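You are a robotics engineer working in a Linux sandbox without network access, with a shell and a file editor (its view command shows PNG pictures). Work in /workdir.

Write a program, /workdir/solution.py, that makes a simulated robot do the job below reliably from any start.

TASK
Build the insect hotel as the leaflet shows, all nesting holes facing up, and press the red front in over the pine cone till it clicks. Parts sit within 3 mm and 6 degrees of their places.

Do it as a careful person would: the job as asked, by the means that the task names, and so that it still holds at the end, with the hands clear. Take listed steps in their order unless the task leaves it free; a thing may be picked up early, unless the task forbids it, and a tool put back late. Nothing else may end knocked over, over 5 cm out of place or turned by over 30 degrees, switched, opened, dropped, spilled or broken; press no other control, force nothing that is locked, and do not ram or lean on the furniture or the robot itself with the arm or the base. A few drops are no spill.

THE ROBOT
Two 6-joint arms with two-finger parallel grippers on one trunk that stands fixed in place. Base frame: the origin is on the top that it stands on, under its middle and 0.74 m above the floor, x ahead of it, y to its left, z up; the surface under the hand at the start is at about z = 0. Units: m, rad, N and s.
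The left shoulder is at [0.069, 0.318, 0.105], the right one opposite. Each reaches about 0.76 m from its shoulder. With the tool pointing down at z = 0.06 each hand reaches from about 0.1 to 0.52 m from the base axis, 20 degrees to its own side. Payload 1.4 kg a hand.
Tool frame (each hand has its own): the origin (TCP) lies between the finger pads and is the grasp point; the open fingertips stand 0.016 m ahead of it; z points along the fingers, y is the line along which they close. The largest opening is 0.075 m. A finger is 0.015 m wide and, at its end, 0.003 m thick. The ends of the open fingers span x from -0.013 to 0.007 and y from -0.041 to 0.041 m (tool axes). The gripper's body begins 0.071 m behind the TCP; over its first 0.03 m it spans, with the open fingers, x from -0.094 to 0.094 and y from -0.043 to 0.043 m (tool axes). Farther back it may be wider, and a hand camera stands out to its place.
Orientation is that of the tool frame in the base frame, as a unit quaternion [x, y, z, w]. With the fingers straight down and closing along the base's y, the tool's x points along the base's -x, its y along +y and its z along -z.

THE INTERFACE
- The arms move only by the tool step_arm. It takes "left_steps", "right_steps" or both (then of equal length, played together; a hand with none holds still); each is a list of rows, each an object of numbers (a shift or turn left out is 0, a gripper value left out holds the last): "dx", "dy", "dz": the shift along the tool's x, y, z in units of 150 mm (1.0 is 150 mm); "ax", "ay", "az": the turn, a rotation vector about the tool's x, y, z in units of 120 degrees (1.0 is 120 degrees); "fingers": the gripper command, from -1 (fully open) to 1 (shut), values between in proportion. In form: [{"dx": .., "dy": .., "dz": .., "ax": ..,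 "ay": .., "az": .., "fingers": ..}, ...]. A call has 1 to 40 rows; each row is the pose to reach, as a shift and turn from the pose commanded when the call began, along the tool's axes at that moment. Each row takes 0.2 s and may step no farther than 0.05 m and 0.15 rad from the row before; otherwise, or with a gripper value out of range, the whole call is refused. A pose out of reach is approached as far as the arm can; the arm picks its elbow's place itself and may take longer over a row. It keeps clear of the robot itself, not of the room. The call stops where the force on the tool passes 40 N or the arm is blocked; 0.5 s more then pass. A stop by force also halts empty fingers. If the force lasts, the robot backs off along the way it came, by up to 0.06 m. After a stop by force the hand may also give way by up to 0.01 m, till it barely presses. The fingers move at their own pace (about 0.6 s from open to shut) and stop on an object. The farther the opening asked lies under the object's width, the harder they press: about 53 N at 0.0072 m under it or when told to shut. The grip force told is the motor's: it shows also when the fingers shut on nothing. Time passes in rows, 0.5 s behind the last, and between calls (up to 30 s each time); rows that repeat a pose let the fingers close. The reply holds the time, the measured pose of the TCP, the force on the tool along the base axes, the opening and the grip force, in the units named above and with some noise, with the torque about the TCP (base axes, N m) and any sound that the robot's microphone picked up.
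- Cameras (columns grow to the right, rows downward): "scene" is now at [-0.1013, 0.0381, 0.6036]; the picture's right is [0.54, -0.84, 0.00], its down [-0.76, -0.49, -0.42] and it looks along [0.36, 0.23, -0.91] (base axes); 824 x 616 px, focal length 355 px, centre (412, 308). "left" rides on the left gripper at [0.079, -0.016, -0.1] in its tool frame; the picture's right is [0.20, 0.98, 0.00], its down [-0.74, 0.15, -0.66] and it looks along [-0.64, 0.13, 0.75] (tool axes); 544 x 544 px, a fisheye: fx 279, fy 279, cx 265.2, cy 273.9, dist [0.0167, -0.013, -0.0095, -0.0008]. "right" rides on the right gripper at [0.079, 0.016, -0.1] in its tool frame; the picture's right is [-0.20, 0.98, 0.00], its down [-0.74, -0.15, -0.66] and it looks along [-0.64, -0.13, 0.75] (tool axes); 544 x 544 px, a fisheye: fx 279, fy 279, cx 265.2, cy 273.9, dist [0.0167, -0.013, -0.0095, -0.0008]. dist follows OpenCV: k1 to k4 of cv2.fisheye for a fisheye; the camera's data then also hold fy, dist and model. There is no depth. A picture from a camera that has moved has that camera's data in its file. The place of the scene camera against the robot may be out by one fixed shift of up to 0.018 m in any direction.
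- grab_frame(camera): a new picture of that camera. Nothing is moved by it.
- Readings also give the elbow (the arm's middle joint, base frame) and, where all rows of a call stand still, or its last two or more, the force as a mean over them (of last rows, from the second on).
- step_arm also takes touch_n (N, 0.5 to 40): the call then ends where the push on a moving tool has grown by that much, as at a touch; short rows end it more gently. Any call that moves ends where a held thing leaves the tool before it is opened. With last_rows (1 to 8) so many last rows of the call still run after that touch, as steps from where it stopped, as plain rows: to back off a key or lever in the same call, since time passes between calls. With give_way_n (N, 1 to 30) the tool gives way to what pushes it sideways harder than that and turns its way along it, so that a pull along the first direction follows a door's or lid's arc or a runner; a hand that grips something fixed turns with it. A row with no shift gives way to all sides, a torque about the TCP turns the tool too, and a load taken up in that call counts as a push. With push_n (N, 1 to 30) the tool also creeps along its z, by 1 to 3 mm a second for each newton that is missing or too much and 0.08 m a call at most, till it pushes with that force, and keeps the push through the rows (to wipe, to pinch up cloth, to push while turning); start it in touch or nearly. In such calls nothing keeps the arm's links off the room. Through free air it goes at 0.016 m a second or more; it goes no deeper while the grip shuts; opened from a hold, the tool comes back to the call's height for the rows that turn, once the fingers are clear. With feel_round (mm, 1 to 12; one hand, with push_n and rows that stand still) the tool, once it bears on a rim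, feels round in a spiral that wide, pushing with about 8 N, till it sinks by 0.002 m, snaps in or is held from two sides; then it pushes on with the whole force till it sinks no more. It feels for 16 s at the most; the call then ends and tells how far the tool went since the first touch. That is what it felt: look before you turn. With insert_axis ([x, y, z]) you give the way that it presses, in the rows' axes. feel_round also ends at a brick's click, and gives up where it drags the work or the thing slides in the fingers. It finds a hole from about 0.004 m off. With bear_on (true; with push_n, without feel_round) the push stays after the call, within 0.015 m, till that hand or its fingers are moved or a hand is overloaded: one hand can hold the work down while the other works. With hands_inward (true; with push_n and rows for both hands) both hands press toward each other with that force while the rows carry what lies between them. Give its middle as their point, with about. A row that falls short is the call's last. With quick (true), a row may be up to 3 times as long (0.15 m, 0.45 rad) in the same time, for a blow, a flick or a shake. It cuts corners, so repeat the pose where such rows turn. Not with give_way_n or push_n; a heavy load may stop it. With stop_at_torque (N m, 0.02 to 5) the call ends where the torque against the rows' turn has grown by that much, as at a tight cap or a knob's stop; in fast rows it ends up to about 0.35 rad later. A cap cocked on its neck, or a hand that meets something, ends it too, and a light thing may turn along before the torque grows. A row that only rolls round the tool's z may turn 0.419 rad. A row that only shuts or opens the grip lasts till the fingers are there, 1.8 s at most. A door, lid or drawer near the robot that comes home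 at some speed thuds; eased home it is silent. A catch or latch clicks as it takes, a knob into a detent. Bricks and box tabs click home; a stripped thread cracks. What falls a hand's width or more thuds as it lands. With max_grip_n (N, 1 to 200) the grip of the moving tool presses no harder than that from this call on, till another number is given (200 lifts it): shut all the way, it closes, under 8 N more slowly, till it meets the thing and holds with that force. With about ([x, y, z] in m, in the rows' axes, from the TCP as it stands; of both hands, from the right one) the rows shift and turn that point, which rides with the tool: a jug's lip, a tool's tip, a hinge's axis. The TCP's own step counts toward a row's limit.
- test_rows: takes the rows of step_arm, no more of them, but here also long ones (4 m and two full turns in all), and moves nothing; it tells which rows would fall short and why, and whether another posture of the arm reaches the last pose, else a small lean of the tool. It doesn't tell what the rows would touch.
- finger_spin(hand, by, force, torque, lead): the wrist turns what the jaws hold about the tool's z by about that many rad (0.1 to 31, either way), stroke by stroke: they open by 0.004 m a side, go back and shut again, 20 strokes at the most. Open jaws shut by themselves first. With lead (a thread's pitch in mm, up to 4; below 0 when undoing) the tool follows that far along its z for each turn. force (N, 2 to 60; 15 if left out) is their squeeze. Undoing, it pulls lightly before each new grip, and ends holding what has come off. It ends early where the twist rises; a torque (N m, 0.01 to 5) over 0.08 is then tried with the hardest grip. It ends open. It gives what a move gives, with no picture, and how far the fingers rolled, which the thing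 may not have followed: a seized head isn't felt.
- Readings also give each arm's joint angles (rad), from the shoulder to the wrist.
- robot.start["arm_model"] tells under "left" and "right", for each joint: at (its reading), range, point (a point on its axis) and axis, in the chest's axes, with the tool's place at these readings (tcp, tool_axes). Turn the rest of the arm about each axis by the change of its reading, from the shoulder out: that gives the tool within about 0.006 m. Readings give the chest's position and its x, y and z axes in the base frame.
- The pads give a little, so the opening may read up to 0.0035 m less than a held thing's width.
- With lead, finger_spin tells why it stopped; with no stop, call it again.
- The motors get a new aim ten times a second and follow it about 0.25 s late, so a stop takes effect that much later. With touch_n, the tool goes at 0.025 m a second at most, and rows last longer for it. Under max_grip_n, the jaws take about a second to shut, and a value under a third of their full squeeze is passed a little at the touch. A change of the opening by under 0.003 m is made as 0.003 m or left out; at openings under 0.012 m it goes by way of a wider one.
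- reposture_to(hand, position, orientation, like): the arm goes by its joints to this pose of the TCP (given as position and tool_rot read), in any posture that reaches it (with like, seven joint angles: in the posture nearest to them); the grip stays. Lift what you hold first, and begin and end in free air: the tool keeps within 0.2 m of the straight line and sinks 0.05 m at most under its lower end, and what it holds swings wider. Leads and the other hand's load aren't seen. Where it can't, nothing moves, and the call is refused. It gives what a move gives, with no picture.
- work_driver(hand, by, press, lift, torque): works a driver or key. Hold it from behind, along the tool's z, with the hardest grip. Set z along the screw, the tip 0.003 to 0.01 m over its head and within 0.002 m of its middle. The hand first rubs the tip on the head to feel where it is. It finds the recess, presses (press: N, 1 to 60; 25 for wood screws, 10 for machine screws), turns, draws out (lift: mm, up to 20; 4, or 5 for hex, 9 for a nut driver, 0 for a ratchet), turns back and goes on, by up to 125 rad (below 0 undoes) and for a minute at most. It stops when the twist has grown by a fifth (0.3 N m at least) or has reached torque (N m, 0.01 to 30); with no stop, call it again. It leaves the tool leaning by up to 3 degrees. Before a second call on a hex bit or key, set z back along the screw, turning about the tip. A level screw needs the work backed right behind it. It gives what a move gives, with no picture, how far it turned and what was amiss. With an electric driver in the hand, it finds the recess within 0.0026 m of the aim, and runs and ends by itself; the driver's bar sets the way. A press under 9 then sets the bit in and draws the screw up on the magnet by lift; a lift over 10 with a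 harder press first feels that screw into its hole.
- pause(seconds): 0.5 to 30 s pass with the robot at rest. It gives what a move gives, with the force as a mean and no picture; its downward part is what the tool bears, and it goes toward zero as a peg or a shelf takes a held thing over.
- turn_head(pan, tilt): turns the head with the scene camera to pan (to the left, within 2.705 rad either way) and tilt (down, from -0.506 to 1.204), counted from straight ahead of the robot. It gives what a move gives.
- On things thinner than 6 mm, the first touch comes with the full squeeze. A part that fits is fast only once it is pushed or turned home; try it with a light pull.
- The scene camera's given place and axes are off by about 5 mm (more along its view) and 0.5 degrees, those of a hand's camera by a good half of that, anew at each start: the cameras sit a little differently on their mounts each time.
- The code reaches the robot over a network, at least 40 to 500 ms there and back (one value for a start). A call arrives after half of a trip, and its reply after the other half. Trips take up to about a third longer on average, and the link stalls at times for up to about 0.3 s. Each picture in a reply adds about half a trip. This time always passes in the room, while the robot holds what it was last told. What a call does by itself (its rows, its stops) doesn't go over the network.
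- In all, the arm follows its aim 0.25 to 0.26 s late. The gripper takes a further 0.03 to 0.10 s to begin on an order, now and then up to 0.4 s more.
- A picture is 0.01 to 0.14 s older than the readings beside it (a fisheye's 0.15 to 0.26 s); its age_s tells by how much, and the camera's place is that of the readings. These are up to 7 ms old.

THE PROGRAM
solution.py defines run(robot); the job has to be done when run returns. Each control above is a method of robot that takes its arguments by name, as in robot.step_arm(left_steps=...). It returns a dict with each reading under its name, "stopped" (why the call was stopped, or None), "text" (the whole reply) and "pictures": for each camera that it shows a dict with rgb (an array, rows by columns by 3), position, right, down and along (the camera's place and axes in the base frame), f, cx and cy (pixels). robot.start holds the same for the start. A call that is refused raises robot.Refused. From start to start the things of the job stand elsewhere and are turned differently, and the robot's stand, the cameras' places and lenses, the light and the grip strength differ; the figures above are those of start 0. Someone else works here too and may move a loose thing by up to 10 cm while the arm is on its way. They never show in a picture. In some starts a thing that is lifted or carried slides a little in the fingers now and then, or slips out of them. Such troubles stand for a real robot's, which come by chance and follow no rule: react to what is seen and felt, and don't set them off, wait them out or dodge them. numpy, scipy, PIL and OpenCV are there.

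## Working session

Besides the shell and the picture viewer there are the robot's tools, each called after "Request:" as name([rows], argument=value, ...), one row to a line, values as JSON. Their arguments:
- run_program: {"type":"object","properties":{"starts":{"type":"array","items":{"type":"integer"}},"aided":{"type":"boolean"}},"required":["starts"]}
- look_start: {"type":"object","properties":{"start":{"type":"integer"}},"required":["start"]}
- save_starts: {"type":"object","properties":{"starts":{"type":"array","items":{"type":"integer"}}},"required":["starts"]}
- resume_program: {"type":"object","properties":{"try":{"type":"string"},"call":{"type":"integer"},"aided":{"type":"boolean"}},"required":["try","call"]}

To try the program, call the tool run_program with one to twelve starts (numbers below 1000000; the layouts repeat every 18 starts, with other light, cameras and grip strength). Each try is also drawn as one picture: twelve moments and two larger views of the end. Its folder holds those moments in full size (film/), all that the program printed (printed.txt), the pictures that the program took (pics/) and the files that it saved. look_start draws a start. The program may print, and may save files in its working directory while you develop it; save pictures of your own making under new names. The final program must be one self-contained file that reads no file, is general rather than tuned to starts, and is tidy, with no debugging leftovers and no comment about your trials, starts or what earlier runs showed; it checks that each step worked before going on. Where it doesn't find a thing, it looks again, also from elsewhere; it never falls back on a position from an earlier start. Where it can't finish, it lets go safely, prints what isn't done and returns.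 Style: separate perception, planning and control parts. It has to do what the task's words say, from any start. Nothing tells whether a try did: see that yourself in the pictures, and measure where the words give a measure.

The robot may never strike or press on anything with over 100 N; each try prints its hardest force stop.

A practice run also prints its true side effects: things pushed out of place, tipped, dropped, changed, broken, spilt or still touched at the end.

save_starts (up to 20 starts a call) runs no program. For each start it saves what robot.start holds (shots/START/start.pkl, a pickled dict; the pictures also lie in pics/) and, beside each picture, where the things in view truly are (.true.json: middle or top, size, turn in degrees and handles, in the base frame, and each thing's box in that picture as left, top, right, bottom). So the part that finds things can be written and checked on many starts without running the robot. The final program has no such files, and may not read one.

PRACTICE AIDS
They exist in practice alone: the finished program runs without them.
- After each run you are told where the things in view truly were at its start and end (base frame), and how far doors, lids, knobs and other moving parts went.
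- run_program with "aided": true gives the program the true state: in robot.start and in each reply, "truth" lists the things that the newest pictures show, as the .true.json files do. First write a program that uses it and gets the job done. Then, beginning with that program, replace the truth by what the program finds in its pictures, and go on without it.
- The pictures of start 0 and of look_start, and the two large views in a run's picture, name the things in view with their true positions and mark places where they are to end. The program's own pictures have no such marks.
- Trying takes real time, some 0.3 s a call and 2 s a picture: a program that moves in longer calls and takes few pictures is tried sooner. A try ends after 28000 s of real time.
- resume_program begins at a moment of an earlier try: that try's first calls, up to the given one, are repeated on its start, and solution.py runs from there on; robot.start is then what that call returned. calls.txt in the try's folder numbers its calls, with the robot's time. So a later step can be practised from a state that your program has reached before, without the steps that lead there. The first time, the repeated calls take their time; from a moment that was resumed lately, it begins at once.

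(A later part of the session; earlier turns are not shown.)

```bash
cd /workdir && wc -l src/*.py
```

```text
   278 src/a_geometry.py
   271 src/b_kit.py
   221 src/c1_view.py
    79 src/c2_calibration.py
   143 src/c3_scene.py
   148 src/c4_finder.py
   163 src/d1_room.py
   145 src/d2_planner.py
   147 src/e_control.py
   290 src/f1_workshop.py
   287 src/f2_builder.py
  2172 total
```

```bash
cd /workdir && cat src/f2_builder.py
```

```text
class Builder:
    """Takes the parts and puts them into the hotel."""

    def __init__(self, shop, lookout):
        self.shop, self.lookout, self.scene = shop, lookout, shop.scene
        self.goal = None

    def build(self):
        """Fills the seats in their order, trying anew after each mishap."""
        legs = collections.Counter()
        while self.scene.empty_seats():
            seat = self.scene.empty_seats()[0]
            legs[seat] += 1
            if legs[seat] > 18:
                raise Mishap(f"every try with the {seat.kind.name} went wrong")
            leg = self.plan(seat)
            try:
                self.pick(leg)
                if leg.station is None:
                    self.insert(leg, seat)
                else:
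                    self.put_down(leg.arm, leg.station @ leg.symmetry)
            except Mishap as mishap:
                log("MISHAP", mishap)  # dev
                self.recover(leg.arm)
                if isinstance(mishap, Jam):
                    self.check_neighbours(seat)

    def plan(self, seat):
        """The next leg toward filling the seat. Where there is none, it looks for the parts anew."""
        kind = seat.kind
        for _ in range(3):
            with contextlib.suppress(Mishap):
                if self.lookout.last_seen or not self.scene.loose(kind):
                    self.lookout.survey()
                leg = self.scene.loose(kind) and self.next_leg(seat)
                if leg:
                    log("LEG", leg.thing.kind.name, leg.arm.hand, leg.thing.pose, "grasp", leg.thing.pose @ leg.grasp, "to", leg.station)  # dev
                    return leg
            log("MISHAP no plan for", kind.name)  # dev
            for thing in self.scene.loose(kind):
                self.lookout.forget(thing)
        raise Mishap(f"no {kind.name} is to be found within reach")

    def next_leg(self, seat):
        strays = [thing for thing in self.scene.loose() if self.scene.is_at_the_hotel(thing)]
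        for stray in strays:
            leg = stray.kind is not seat.kind and stray.troubles < 6 and self.planner(stray.kind).aside(stray, stray.position)
            if leg:
                return leg
        things = [stray for stray in strays if stray.kind is seat.kind][:1] or self.scene.loose(seat.kind)
        leg = self.planner(seat.kind).toward(seat, things)
        unclear = [thing for thing in ([leg.thing] if leg else things) if not thing.ends_known]
        if unclear and self.lookout.find_ends(unclear[0]):
            return self.next_leg(seat)
        if unclear:
            leg = self.planner(seat.kind).aside(unclear[0], unclear[0].position)
        return leg or self.make_room(things)

    def planner(self, kind):
        return Planner(self.scene, self.shop.arms, self.shop.obstacles, kind)

    def make_room(self, things):
        """A leg that takes away the nearest neighbour of things that the hands can't get at, or None."""
        pairs = [(np.linalg.norm(other.position - thing.position), thing, other)
                 for thing, other in itertools.product(things, self.scene.loose()) if other is not thing]
        for distance, thing, other in sorted(pairs, key=lambda pair: pair[0]):
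            leg = distance < Planner.ELBOW_ROOM and self.planner(other.kind).aside(other, thing.position)
            if leg:
                return leg
        return None

    def reachable(self, arm, tool, rises):
        """The first of the poses so much higher than this one that the arm reaches."""
        for rise in rises:
            if arm.kinematics.margin(arm.model.angles(shift(z=rise) @ tool)) > 0.01:
                return shift(z=rise) @ tool
        raise Mishap("a pose is out of reach")

    def go_to(self, arm, tool, rises, opening=None):
        self.goal = tool
        self.shop.travel(arm, arm.model.angles(self.reachable(arm, tool, rises)), opening)

    def pick(self, leg):
        arm, thing = leg.arm, leg.thing
        thing.troubles += 1
        self.go_to(arm, hovering(thing.pose @ leg.grasp, thing.corners), (0.02, 0.01, 0), leg.opening)
        self.lookout.look_closely(arm, thing)
        tool = thing.pose @ leg.grasp
        hover = hovering(tool, thing.corners)
        arm.glide([hover], 6 * MM)
        arm.settle(hover, PINCH[:3, 3], 1.5 * MM)
        arm.glide([tool], 5 * MM)
        log("at grasp", difference(arm.tool, tool)[:3] * 1e3, true_state(thing))  # dev
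        if gap(arm.tool, tool)[0] > 9 * MM:
            arm.glide([hover], 6 * MM)
            raise Mishap(f"the fingers don't get round the {thing.kind.name}")
        arm.shut(thing.kind.squeeze)
        log("shut", arm.opening * 1e3, leg.width * 1e3, difference(arm.tool, tool) * 1e3)  # dev
        if not -5 * MM < arm.opening - leg.width < 3.5 * MM:
            arm.open(leg.opening)
            arm.glide([hover], 6 * MM)
            self.lookout.forget(thing)
            raise Mishap(f"the fingers didn't close on the {thing.kind.name}")
        arm.held, arm.grip = thing, inverse(arm.tool) @ thing.pose
        arm.grip[1, 3] = inverse(leg.grasp)[1, 3]
        self.lift(arm)
        self.lookout.look_in_hand(arm, self.shop.hand_view(arm))

    def clearance(self, arm):
        """How far the load could sink before it touches something."""
        return self.shop.obstacles(arm, arm.held).headroom(apply(arm.tool @ arm.grip, arm.held.kind.shape.points), 1) + 4 * MM

    def lift(self, arm):
        """Raises the load straight up until it is clear of its neighbours."""
        rise = max(25 * MM, 12 * MM - self.clearance(arm))
        arm.glide([self.reachable(arm, arm.tool, np.linspace(rise, 0, 8))], 6 * MM)
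        self.check_hold(arm)

    def check_hold(self, arm):
        if arm.has_lost_its_load():
            thing, arm.held = arm.held, None
            thing.pose = arm.tool @ arm.grip
            self.lookout.forget(thing)
            raise Mishap(f"the {thing.kind.name} slipped out of the fingers")

    def carry(self, arm, pose):
        """Brings the load to this pose or a little below."""
        self.go_to(arm, pose @ inverse(arm.grip), (0, -0.005, -0.01))
        self.check_hold(arm)

    def put_down(self, arm, pose):
        thing = arm.held
        self.carry(arm, shift(z=25 * MM) @ pose)
        is_seen = self.lookout.look_in_hand(arm, self.shop.hand_view(arm))
        arm.glide([shift(z=height) @ pose @ inverse(arm.grip) for height in (12 * MM, -3 * MM)])
        self.check_hold(arm)
        log("put down", difference(arm.tool @ arm.grip, pose) * 1e3)  # dev
        thing.pose, thing.troubles = pose, thing.troubles - 1
        self.let_go(arm, Planner.CLEARANCES[0])
        if not is_seen:
            self.lookout.forget(thing)

    def let_go(self, arm, clearance):
        hover, arm.held = hovering(arm.tool, arm.held.corners), None
        arm.open(arm.opening + 2 * MM + clearance)
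        arm.glide([self.reachable(arm, hover, rises) for rises in ((0, -0.005, -0.01), (0.02, 0.01, 0, -0.005, -0.01))], 5 * MM)

    def recover(self, arm):
        """After a mishap, notes where it happened and sets down what the hand holds."""
        with contextlib.suppress(Mishap):
            if arm.held:
                self.check_hold(arm)
            if not self.lookout.last_seen:
                arm.setbacks.append(self.goal)
        for _ in range(3):
            station = arm.held and self.planner(arm.held.kind).refuge(arm)
            try:
                if station is not None:
                    arm.held.troubles += 1
                    self.put_down(arm, station)
            except Mishap:
                log("MISHAP in recovery", sys.exc_info()[1])  # dev
                arm.setbacks.append(self.goal)
        if arm.held:
            self.set_down_on_the_spot(arm)

    def set_down_on_the_spot(self, arm):
        with contextlib.suppress(Mishap):
            arm.glide([self.reachable(arm, arm.tool, np.linspace(-max(self.clearance(arm), 0), 0, 8))])
        arm.held.pose = arm.tool @ arm.grip
        self.lookout.forget(arm.held)
        with contextlib.suppress(Mishap):
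            self.let_go(arm, Planner.RELEASE)

    def insert(self, leg, seat):
        arm, thing = leg.arm, leg.thing
        for _ in range(3):
            self.carry(arm, self.scene.hotel @ seat.above @ leg.symmetry)
            if not thing.kind.scaly:
                arm.shut()
            view = self.shop.hand_view(arm)
            if not self.lookout.look_in_hand(arm, view):
                raise Mishap(f"the {thing.kind.name} has shifted in the fingers")
            hotel, arm.sounds = self.lookout.look_at_hotel(view), ""
            if self.lead_in(arm, seat, hotel, leg.symmetry @ inverse(arm.grip)):
                if thing.kind is not FRONT or self.press_home(arm):
                    break
            self.lift(arm)
        else:
            raise Jam(f"the {thing.kind.name} doesn't go in")
        thing.pose, thing.seat = self.scene.hotel @ seat.pose @ leg.symmetry, seat
        with contextlib.suppress(Mishap):
            self.let_go(arm, Planner.RELEASE)
        self.check_seat(thing, [self.shop.hand_view(arm)])

    def check_seat(self, thing, views):
        """Looks whether the part sits in its seat. If it sits badly and can be taken again, it counts as loose."""
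        pose = self.lookout.look_into_hotel(thing, views)
        if pose is None:
            self.lookout.forget(thing)
            raise Mishap(f"the {thing.kind.name} isn't in its place")
        if not self.scene.sits_well(thing, pose) and thing.kind is not FRONT and thing.troubles < 5:
            thing.pose = pose
            if self.planner(thing.kind).toward(thing.seat, [thing]):
                thing.seat = None
                raise Mishap(f"the {thing.kind.name} sits badly")

    def check_neighbours(self, seat):
        """Looks whether a part beside this seat has shifted into the way."""
        neighbours, views = [thing for thing in self.scene.things if thing.seat and thing.kind in (TUBE, BLOCK, BUNDLE)
                             and gap(thing.seat.pose, seat.pose)[0] < 42 * MM], []
        if neighbours:
            self.lookout.look_anew(neighbours[0].position, views)
        for thing in neighbours if views else ():
            with contextlib.suppress(Mishap):
                self.check_seat(thing, views)

    def lead_in(self, arm, seat, hotel, holding):
        """Takes the load along the seat's way and down. Tells whether it went in."""
        lead, way, home = (inverse(holding) @ seat.lead)[:3, 3], hotel @ seat.way @ holding, hotel @ seat.home @ holding
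        frames = arm.model.frames(np.nan_to_num(arm.model.angles(self.scene.hotel @ seat.pose @ holding))[None])
        room = headroom(frames, arm.opening + 2 * MM + Planner.RELEASE, self.shop.obstacles(arm, arm.held))[0]
        if -room > seat.drop + 8 * MM and seat.hand is None:
            raise Mishap("the fingers have no room in the hotel")
        end = shift(z=np.clip(-room, -2 * MM, seat.drop)) @ home

        def has_reached(tool, or_under=-1.0):
            self.check_hold(arm)
            log("  reached", (apply(arm.tool, lead) - apply(hotel @ seat.pose @ holding, lead)) * 1e3, (apply(tool, lead) - apply(hotel @ seat.pose @ holding, lead)) * 1e3, difference(arm.tool, tool)[3:] * 1e3, arm.reply[arm.hand + "_wrist_force"])  # dev
            return apply(arm.tool, lead)[2] < max(max(apply(tool, lead)[2], apply(home, lead)[2]) + 4.5 * MM, or_under)

        arm.glide(way[:1], 4 * MM)
        log("  start", (apply(arm.tool, lead) - apply(way[0], lead)) * 1e3, "room", room * 1e3)  # dev
        arm.settle(way[0], lead)
        if np.linalg.norm(apply(arm.tool, lead) - apply(way[0], lead)) > 5 * MM:
            return False
        for step in way[1:-1] if STEPWISE(seat) else []:  # dev
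            arm.glide([step], 2.5 * MM)  # dev
            log("  step", (apply(arm.tool, lead) - apply(hotel @ seat.pose @ holding, lead)) * 1e3, (apply(step, lead) - apply(hotel @ seat.pose @ holding, lead)) * 1e3, difference(arm.tool, step)[3:] * 1e3)  # dev
            way = way[-2:]  # dev
        arm.glide(way[1:], 2.5 * MM)
        if not has_reached(way[-1], or_under=hotel[2, 3] + (RIM - 4) * MM):
            return False
        arm.glide([end], 4 * MM)
        for _ in range(3):
            if not has_reached(end):
                self.jiggle(arm, end)
        astray = apply(arm.tool, lead) - apply(hotel @ seat.pose @ holding, lead)
        return has_reached(end) and np.linalg.norm(astray[:2]) < 5.5 * MM

    def jiggle(self, arm, end):
        """Frees a load that has stuck on its way down: circles with a light push, then goes on."""
        height = arm.tool[2, 3] - end[2, 3]
        circle = [nudged(end, [7 * MM * np.cos(a), 7 * MM * np.sin(a), height - a * MM / 2, 0, 0, 0]) for a in range(13)]
        arm.glide(circle + [end], 4 * MM)

    def press_home(self, arm):
        """Presses the front down, harder each time, until it clicks. Tells whether it did."""
        angles, point = arm.angles, arm.grip[:3, 3]
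        for force in (15, 24, 33, 40):
            if arm.has_heard_a_click():
                break
            arm.bear_down(angles, point, [(0, 0, -force)])
            log("  press", force, difference(arm.kinematics.tool(arm.angles), arm.kinematics.tool(angles)) * 1e3, arm.reply[arm.hand + "_wrist_force"])  # dev
        arm.bear_down(arm.angles, point, [(0, 0, 0)])
        return arm.has_heard_a_click()


def run(robot):
    shop = Workshop(robot)
    try:
        views = shop.get_ready()
        lookout = Lookout(shop)
        chosen_seats(shop)  # dev
        lookout.survey(views)
        Builder(shop, lookout).build()
        for thing in lookout.misplaced_parts():
            log("MISPLACED", thing.kind.name)  # dev
            print(f"Not sure that it sits in its place: a {thing.kind.name}.")
    except (Mishap, robot.Refused) as trouble:
        log("GIVEN UP", trouble)  # dev
        seats = shop.scene.empty_seats() if shop.scene else SEATS
        print(f"Stopped: {trouble}. Not put in: {', '.join(seat.kind.name for seat in seats) or 'nothing'}.")
    shop.stand_back()
```

```bash
cd /workdir && cat src/b_kit.py
```

```text
# =============================================================================
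# The shapes of the gripper and of the kit, in millimetres
# =============================================================================

SIDES = (1, -1)
FULL_OPENING = 75 * MM
PINCH = shift(-1 * MM, 0, 8 * MM)
FINGERTIPS = MM * np.array([(7.5, 0, 16), (-8, 0, 16)])


def finger_solids(opening, sections):
    """Both fingers from their cross-sections: (z, front x, back x, inner y, outer y)."""
    half = opening / 2 / MM
    return [Solid(MM * np.array([(x, side * (half + y), z) for z, front, back, inner, outer in pair
                                 for x in (front, back) for y in (inner, outer)]))
            for side in SIDES for pair in zip(sections, sections[1:])]


FINGER_LOOKS = [(12.5, 7.5, -8, 0, 1.9), (-13.8, 7.5, -27.9, 0.1, 6.4), (-48.5, 7.5, -54, 1.7, 20.6)]
FINGER_BULK = [(16, 7.5, -8, 0, 2.5), (-12, 7.5, -36, 0, 6.5), (-56, 7.5, -92, 0, 24)]
FINGER_RAIL = Shape([box((-100, 10), (-70, 70), (-90, -54))], spacing=1)
PALM = box((-97, 7), (-43, 43), (-100, -56))
CAMERA_BOX = Solid(MM * np.array([(x, y, z) for x, z in ((77, -100), (93, -84), (108, -98), (92, -115))
                                  for y in (-38, 38)]))
CAMERA_BRACKET = box((-15, 92), (-20, 20), (-125, -105))
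ARM_LINKS = [(joint, Shape([box(*sizes)], spacing=1)) for joint, sizes in (
    (1, ((-60, 35), (-48, 48), (-105, 35))), (2, ((-32, 32), (-45, 45), (-264, 35))),
    (3, ((-285, -150), (-56, 56), (-100, 35))), (3, ((-275, 35), (-42, 42), (-45, 35))),
    (4, ((-45, 105), (-38, 38), (-38, 74))))]
CAMERA_MAST = Shape([CAMERA_BOX, CAMERA_BRACKET], spacing=1)


@functools.lru_cache(maxsize=None)
def gripper_shape(opening):
    """What of the gripper stands in the way of its own camera."""
    return Shape(finger_solids(opening, FINGER_BULK) + [box((-100, 10), (-70, 70), (-200, -54))], spacing=1)


MAT_TOP, FLOOR, RIM, APEX, GABLE_BASE = 12, 20, 72, 158.1, 67
ROOF_WALL, DOVETAIL = 14.2, 74.2


def along_roof(side, from_apex, inward):
    """A point of the hotel's left (1) or right (-1) roof wall."""
    return APEX - (from_apex + inward) / 2 ** 0.5, side * (from_apex - inward) / 2 ** 0.5


def hotel_shape():
    """The frame. Its origin lies on the table under the middle of its box, x points to the gable."""
    walls, length, inner_apex = (FLOOR, RIM), (APEX - GABLE_BASE) * 2 ** 0.5, APEX - ROOF_WALL * 2 ** 0.5
    solids = [prism([(-67, -91), (-67, 91), (67, 91), (67, -91), (APEX, 0)], MAT_TOP, FLOOR),
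              prism([(126, inner_apex - 126), (126, 126 - inner_apex), (inner_apex, 0)], 13, 66),
              prism([(APEX, 0), (APEX + 6.4, 6.4), (APEX + 6.4, -6.4), (APEX + 12.8, 0)], MAT_TOP, 91.5)]
    for side in SIDES:
        solids += [box((59 * side, 67 * side), (-91, 91), walls), box((-59, 59), (83 * side, 91 * side), walls),
                   prism([(67, 40 * side), (67, (inner_apex - 67) * side), (inner_apex - 40, 40 * side)], 13, 66)]
        for half in SIDES:
            solids += [box((55 * side, 66 * side), (5 * half, 90 * half), walls),
                       box((5 * half, 66 * half), (79 * side, 90 * side), walls)]
        for outline in ([(7, 7), (ROOF_WALL, ROOF_WALL), (length - ROOF_WALL, ROOF_WALL), (length - 7, 7)],
                        [(0, 0), (7, 7), (DOVETAIL - 13.5, 7), (DOVETAIL - 10, 0)],
                        [(length, 0), (length - 7, 7), (DOVETAIL + 13.5, 7), (DOVETAIL + 10, 0)]):
            solids.append(prism([along_roof(side, *point) for point in outline], *walls))
    return Shape(solids)


def tray_shape():
    """The mat with the hotel's jig, the tube rack and the stands for the boards, in the jig's axes."""
    solids = [box((-84, 195), (-400, 400), (0, MAT_TOP)), box((-78.5, -68.5), (-79, 79), (MAT_TOP, 24))]
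    solids += [box(xs, (149, 371), (MAT_TOP, 19)) for xs in ((-71, -63), (-37, -3), (23, 31))]
    solids += [box((-70, 30), ys, (MAT_TOP, 19)) for ys in ((149, 157), (183, 217), (243, 277), (303, 337), (363, 371))]
    for side in SIDES:
        solids.append(box((-64, 15), (92.5 * side, 102.5 * side), (MAT_TOP, 24)))
        solids += [box(xs, (y + 5.3 * side, y + 15.3 * side), (MAT_TOP, 23))
                   for xs in ((53, 72), (138, 157)) for y in (-165, -225, -290, -355)]
    return Shape(solids, spacing=5 * MM)


HOTEL, TRAY = hotel_shape(), tray_shape()
HOTEL_IN_JIG = Shape(HOTEL.solids + TRAY.solids, spacing=4 * MM)
HOTEL_BULK = Shape([prism(HOTEL.solids[0].corners[::2, :2] / MM, 0, RIM)], spacing=1)
HOTEL_COLOUR, SCALES_COLOUR, ANY_PART = (29, 47, 0.22), (-5, 30, 0.18), (-16, 170, 0.2)
TABLE_TOP = box((-400, 290), (-660, 620), (-1, 1))
BACKDROP = [box((244 + 0.42 * height, 600), (-700, 700), (0, height + 20)) for height in range(0, 330, 20)]

UPRIGHT, ON_ITS_SIDE, ON_ITS_FACE, UPSIDE_DOWN = np.eye(4), turn(1, np.pi / 2), turn(0, np.pi / 2), turn(0, np.pi)


class Kind:
    """A sort of part. In its own axes z is up as it sits in the hotel.

    `colour` is a range of hue (degrees) and the least saturation, `turns` the number of its
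    symmetries about z, `rests` the ways in which it can lie. Each of its `grips` is a closing axis,
    the width across it, the point to pinch, a cost and the number of turns of the hand; the tool may
    come from any side. It is carried with a light `squeeze`, so that it isn't flung if it slips.
    `clarity` is the share of its outline that a picture should confirm.
    """

    def __init__(self, name, shape, colour, turns, rests, grips, weight=0.3, squeeze=10, clarity=0.65, scaly=False,
                 first_pitch=0, marks=None, marked_face=(0, 0, 1), lookalikes=(UPRIGHT, UPSIDE_DOWN)):
        self.name, self.shape, self.colour, self.rests, self.squeeze = name, shape, colour, rests, squeeze
        self.weight, self.clarity, self.round = weight, clarity, turns > 2
        self.symmetries = turn(2, np.arange(turns) * 2 * np.pi / turns)
        self.bottom, self.top = shape.corners[:, 2].min(), shape.corners[:, 2].max()
        points = np.random.default_rng(0).uniform(shape.corners.min(axis=0), shape.corners.max(axis=0), (4000, 3))
        points = points[shape.distance(points) < -2.2 * MM]
        self.inside = points[spread_out(points, 0, 30)]
        self.scaly, self.marks = scaly, marks and [MM * np.array(points) for points in marks]
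        self.marked_face, self.lookalikes = marked_face, np.array(lookalikes)
        pitches = np.arange(first_pitch, 360, 10) * DEG
        closing = {0: turn(2, np.pi / 2), 1: np.eye(4), 2: turn(0, np.pi / 2)}
        grasps = [(make_pose(MM * np.array(point)) @ closing[axis] @ turn(2, yaw) @ turn(1, np.pi - pitch) @ inverse(PINCH),
                   width * MM, cost)
                  for axis, width, point, cost, yaws in grips
                  for yaw in np.arange(yaws) * 2 * np.pi / yaws for pitch in pitches]
        points = np.vstack([shape.points, points[:800]])
        grasps = [grasp for grasp in grasps if self._fits_the_hand(points, *grasp[:2])]
        self.grasps, self.widths, self.grasp_costs = (np.array(column) for column in zip(*grasps))

    def period(self, rest):
        """The turn about the vertical after which the part, resting so, has the same outline."""
        return 2 * np.pi / len(self.symmetries) if abs(rest[2, 2]) > 0.5 else np.pi * (1 if len(self.shape.solids) == 1 else 2)

    def mismatch(self, poses, reference):
        """Roughly how far the part's outline in these poses lies from that in the reference pose."""
        distance, angle = gap(poses, reference)
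        return distance + self.shape.radius * angle

    def _fits_the_hand(self, points, grasp, width):
        points = apply(inverse(grasp), points)
        off_axis = (grasp @ PINCH)[0, 3]
        if self.round and off_axis > MM and grasp[0, 2] > -0.6:
            return False
        return (min(solid.distance(points).min() for solid in (PALM, CAMERA_BOX)) > 8 * MM
                and gripper_shape(round(width + 2 * MM, 3)).distance(points).min() > 0)


def block_shape(xs, ys, holes):
    return Shape([box((-xs / 2, xs / 2), (-ys / 2, ys / 2), (-34, 34))], holes)


def divider_kind(name, length, notch):
    """A divider with its notch in the upper (1) or the lower (-1) half."""
    solids = [box((-length / 2, length / 2), (-4.7, 4.7), (-26 * notch, 0))]
    solids += [box((5 * side, length / 2 * side), (-4.7, 4.7), (0, 26 * notch)) for side in SIDES]
    grips = [(1, 9.4, (x, 0, 10), abs(x) / 60, 1) for x in ((-20, 20, -42, 42) if notch > 0 else (0, -55, 55))]
    grips += [(2, 52, (x, 7, 0), 1, 2) for x in (-20, 20)]
    return Kind(name, Shape(solids), (24, 48, 0.17), 2, [UPRIGHT, ON_ITS_FACE, ON_ITS_SIDE], grips, squeeze=14)


def front_shape():
    slots = [(-20, -40, 40), (-9, 13, 34.8), (-9, -34.8, -13), (16.8, -10.8, 10.8)]
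    return Shape([prism([(-29, -70), (-29, 70), (41, 0)], -2, 2), prism([(-21, -51), (-21, 51), (30, 0)], -4.7, 0),
                  turned_body([(8, 2), (8, 18)], sides=16)] + [box((x - 1.8, x + 1.8), ys, (0, 2.05)) for x, *ys in slots])


def board_shape():
    return Shape([box((-72.5, 72.5), (-4.3, 4.3), (-39.5, 39.5)),
                  prism([(-9.75, -4.3), (9.75, -4.3), (-13.25, -11.3), (13.25, -11.3)], -31.5, 20)])


BLOCK_HOLES = [(x * side, -5.5 * side, 34, radius) for side in SIDES
               for x, radius in ((-17, 2.6), (-4, 3.6), (8, 2.1), (18, 1.7))]
BRICK_HOLES = [(11.6 * (i - 1.5), 11.6 * (j - 2.5), 34, 2.75) for i in range(4) for j in range(6)]

TUBE = Kind("bamboo tube", Shape([turned_body([(11.8, -34), (11.8, 34)])], [(0, 0, 34, 6.8)]),
            (39, 64, 0.27), 24, [UPRIGHT, ON_ITS_SIDE],
            [(1, 24, (0, 0, 28), 0, 1)] + [(1, 24, (x, 0, 23 * end), x * x / 60, 2) for x in (4, 7) for end in SIDES]
            + [(2, 68, (2, 0, 0), 2, 2)], squeeze=8,
            marks=[[(radius * np.cos(a), radius * np.sin(a), 34) for a in np.arange(12) * 30 * DEG] for radius in (2, 9)])
BLOCK = Kind("drilled block", block_shape(49, 24, BLOCK_HOLES), (21, 36, 0.27), 2, [UPRIGHT, ON_ITS_SIDE, ON_ITS_FACE],
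             [(0, 49, (0, 0, 28), 0, 1), (1, 24, (0, 0, 28), 0, 1)] + [(0, 49, (0, 4, z), 0.3, 2) for z in (22, -22)]
             + [(1, 24, (12 * side, 0, z), 0.4, 1) for side in SIDES for z in (22, -18)] + [(2, 68, (0, 4, 0), 1, 2)],
             marks=[[hole[:3] for hole in BLOCK_HOLES if hole[3] > 2.5], [(x, 0, 34) for x in (-21, -11, 11, 21)]])
BRICK = Kind("nesting brick", block_shape(49, 73, BRICK_HOLES), (10, 23, 0.3), 2, [UPRIGHT, ON_ITS_SIDE, ON_ITS_FACE],
             [(0, 49, (0, 0, 27), 0, 1), (0, 49, (0, 0, 14), 0.3, 1), (2, 68, (0, 0, 0), 1, 2)]
             + [(0, 49, (0, 16 * side, 16), 0.4, 1) for side in SIDES],
             marks=[[hole[:3] for hole in BRICK_HOLES], [(11.6 * i, 11.6 * j, 34) for i in range(-1, 2) for j in range(-2, 3)]],
             lookalikes=turn(0, np.arange(4) * np.pi / 2), weight=3.2, squeeze=30)
BUNDLE = Kind("reed bundle", Shape([turned_body([(23.5, -34), (23.5, 34)])]), (35, 58, 0.25), 24,
              [UPRIGHT, ON_ITS_SIDE], [(1, 47.5, (0, 0, 27), 0, 1), (1, 47.5, (0, 0, -15), 0.3, 1)], clarity=0.43)
CONE = Kind("pine cone",
            Shape([turned_body([(10, -20.5), (19.3, -14), (21, -4), (18.3, 6), (13.3, 15), (7.7, 20.5)], sides=16)]),
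            (10, 38, 0.18), 24, [UPRIGHT], [(1, 41, (0, 0, 0), 0, 1)], scaly=True, first_pitch=5)
SHORT_DIVIDER, LONG_DIVIDER = divider_kind("short divider", 117, 1), divider_kind("long divider", 165, -1)
FRONT = Kind("red front", front_shape(), (-16, 9, 0.4), 1, [UPRIGHT], [(1, 16, (0, 0, 15), 0, 12)])
BOARD = Kind("roof board", board_shape(), (80, 170, 0.2), 1, [UPRIGHT, turn(0, -np.pi / 2), turn(0, np.pi / 2)],
             [(1, 8.6, (x, 0, z), abs(x) / 80, 2) for x, z in ((0, 34), (-35, 28), (35, 28))]
             + [(0, 26.5, (0, -16, -3), 1, 2), (2, 51.5, (0, -14, -5.75), 1, 2)], squeeze=14,
             marks=[[(x * side, y, z) for side in SIDES for z in (-10, 0, 10)] for x, y in ((45, -4.3), (5, -11.3))],
             marked_face=(0, -1, 0), lookalikes=(UPRIGHT, turn(2, np.pi)))
KINDS = [FRONT, BOARD, BRICK, LONG_DIVIDER, SHORT_DIVIDER, BUNDLE, TUBE, BLOCK, CONE]


class Seat:
    """A part's place in the hotel and the way into it.

    The fits are tighter than the arm is exact, so each way in leads a corner of the part (`lead`,
    in the part's axes) into the opening and then slides it along walls or neighbours, against which
    the soft arm gives way. A step of `way` is that corner's shift in x and y, its height over the
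    rim, and the part's lean toward x and y and its turn, in degrees. The part ends `depth` under
    the rim; where the fingers find no room it may be let go up to `drop` higher. It may be off by
    `slack` as long as it lacks the neighbours that will push it into place. `hand` is the tool's
    orientation where only one lets the fingers in.
    """

    def __init__(self, kind, x, y, way, lead=None, yaw=0, depth=RIM - FLOOR, drop=0, slack=4.5, hand=None):
        self.kind, self.depth, self.drop, self.slack, self.hand = kind, depth * MM, drop * MM, slack * MM, hand
        self.lead = make_pose(MM * np.array(lead)) if lead else shift(z=kind.bottom)
        self.pose = level_pose(x * MM, y * MM, (RIM - depth) * MM - self.lead[2, 3], yaw * DEG)
        self.way = np.array([self.step(*step) for step in way])
        self.above = shift(z=20 * MM) @ self.way[0]
        self.home = self.step(way[-1][0] / 2, way[-1][1] / 2, -depth)

    def step(self, x, y, height, lean_x=0, lean_y=0, yaw=0):
        change = [x * MM, y * MM, height * MM + self.depth, -lean_y * DEG, lean_x * DEG, yaw * DEG]
        return self.pose @ nudged(self.lead, change) @ inverse(self.lead)


def divider_seat(kind, length, yaw):
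    """One end, turned so that an edge leads, slides along the wall into its groove. Then the other end seeks its own."""
    way = [(9, -4, 4, -7, 0, 10), (9, -4, -5, -7, 0, 10), (-2, -4, -5, -7, 0, 10), (-2, 7, -5, -7, 0, 10),
           (-7, 2, -5, -7, 0, 6), (-7, -3, -5, -6), (-6, 0, -5, 1), (-6, 0, -5, 1, 0, 3.5), (-6, 0, -5, 1, 0, -3.5),
           (-5, 0, -7, 1), (-3, 3 if yaw else -3, -16)]
    return Seat(kind, 0, 0, way, (-length / 2, 0, -26), yaw)


def corner_tube_seat(far, left):
    way = [(-3 * far, -19 * left, 5), (-3 * far, -19 * left, -12), (2 * far, -14 * left, -12),
           (3 * far, 4 * left, -14)]
    return Seat(TUBE, -29.85 + 12.55 * far, 41.85 + 24.75 * left, way, drop=20)


def block_seat(place):
    """Each block but the first comes in along the one before it, with its lower edge against it."""
    aside, lean = (-5, 3) if place else (5, 0)
    way = [(4, 5, 4, -11, lean), (4, aside, 4, -11, lean), (4, aside, -5, -11, lean), (-7, aside, -5, -11, lean),
           (-5, aside, -15, 0, lean), (-2, -4, -15)]
    return Seat(BLOCK, -29.85, -66.6 + 24.5 * place, way, (-24.5, 0, -34), drop=20)


def board_seat(side):
    """The board finds the roof wall and the ridge post, then its key slides over into the groove."""
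    eave = -side
    way = [(4 * eave, 6, 3.5), (-5 * eave, -5, 3.5), (-4 * eave, -4, -3, 8 * eave), (9 * eave, -5, -3, 8 * eave),
           (6 * eave, -5, -8), (0, -3, -16)]
    return Seat(BOARD, *along_roof(side, DOVETAIL, -4.5), way, (13 * eave, -11, -31.5), -90 + 45 * side)


SEATS = [
    divider_seat(SHORT_DIVIDER, 117, 0),
    divider_seat(LONG_DIVIDER, 165, 90),
    *[corner_tube_seat(far, left) for left in SIDES for far in SIDES],
    Seat(TUBE, -42.4, 41.85, [(12.5, 0, 5), (12.5, 0, -12), (-4, 0, -14)], drop=20),
    Seat(TUBE, -17.3, 41.85, [(13, 0, 5), (-5, 0, 5), (-4, 0, -14)], drop=20),
    *[block_seat(place) for place in range(3)],
    Seat(BRICK, 29.85, 41.85,
         [(4, -4, 4, -12, 9), (4, -4, -6, -12, 9), (-8, 4, -6, -12, 9), (-5, 8, -6, -12, 9), (-7, 7, -8, -3, 2), (-4, 4, -16)],
         (-24.5, 36.5, -34), drop=20),
    Seat(BUNDLE, 29.85, -29.4, [(6, -5, 4, -15), (6, -5, -8, -15), (-4, -5, -8, -15), (-5, -5, -16), (0, 5, -16)],
         (-23.5, 0, -34), drop=20),
    Seat(TUBE, 17.3, -66.6, [(3, -6, 5), (3, 3, 5), (3, 3, -12), (-4, -4, -14)], drop=20),
    Seat(TUBE, 42.4, -66.6, [(6, -6, 5), (-5, 5, 5), (-5, 5, -12), (0, -4, -14)], drop=20),
    Seat(CONE, 96, 0, [(0, 0, 5), (0, 0, -14)], drop=13, slack=3.5, hand=turn(1, 155 * DEG)),
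    Seat(FRONT, 96.3, 0, [(-5, 0, 4, 10), (-5, 0, -4, 10), (6, 4, -4, 10), (7, -4, -4, 10), (7, 0, -4, 8),
                          (7, 0, -4, 2, 0, 1.5), (7, 0, -4, -1, 0, -1.5), (4, 0, -5)], (41, 0, -2), depth=3.3),
    board_seat(1),
    board_seat(-1),
]
```

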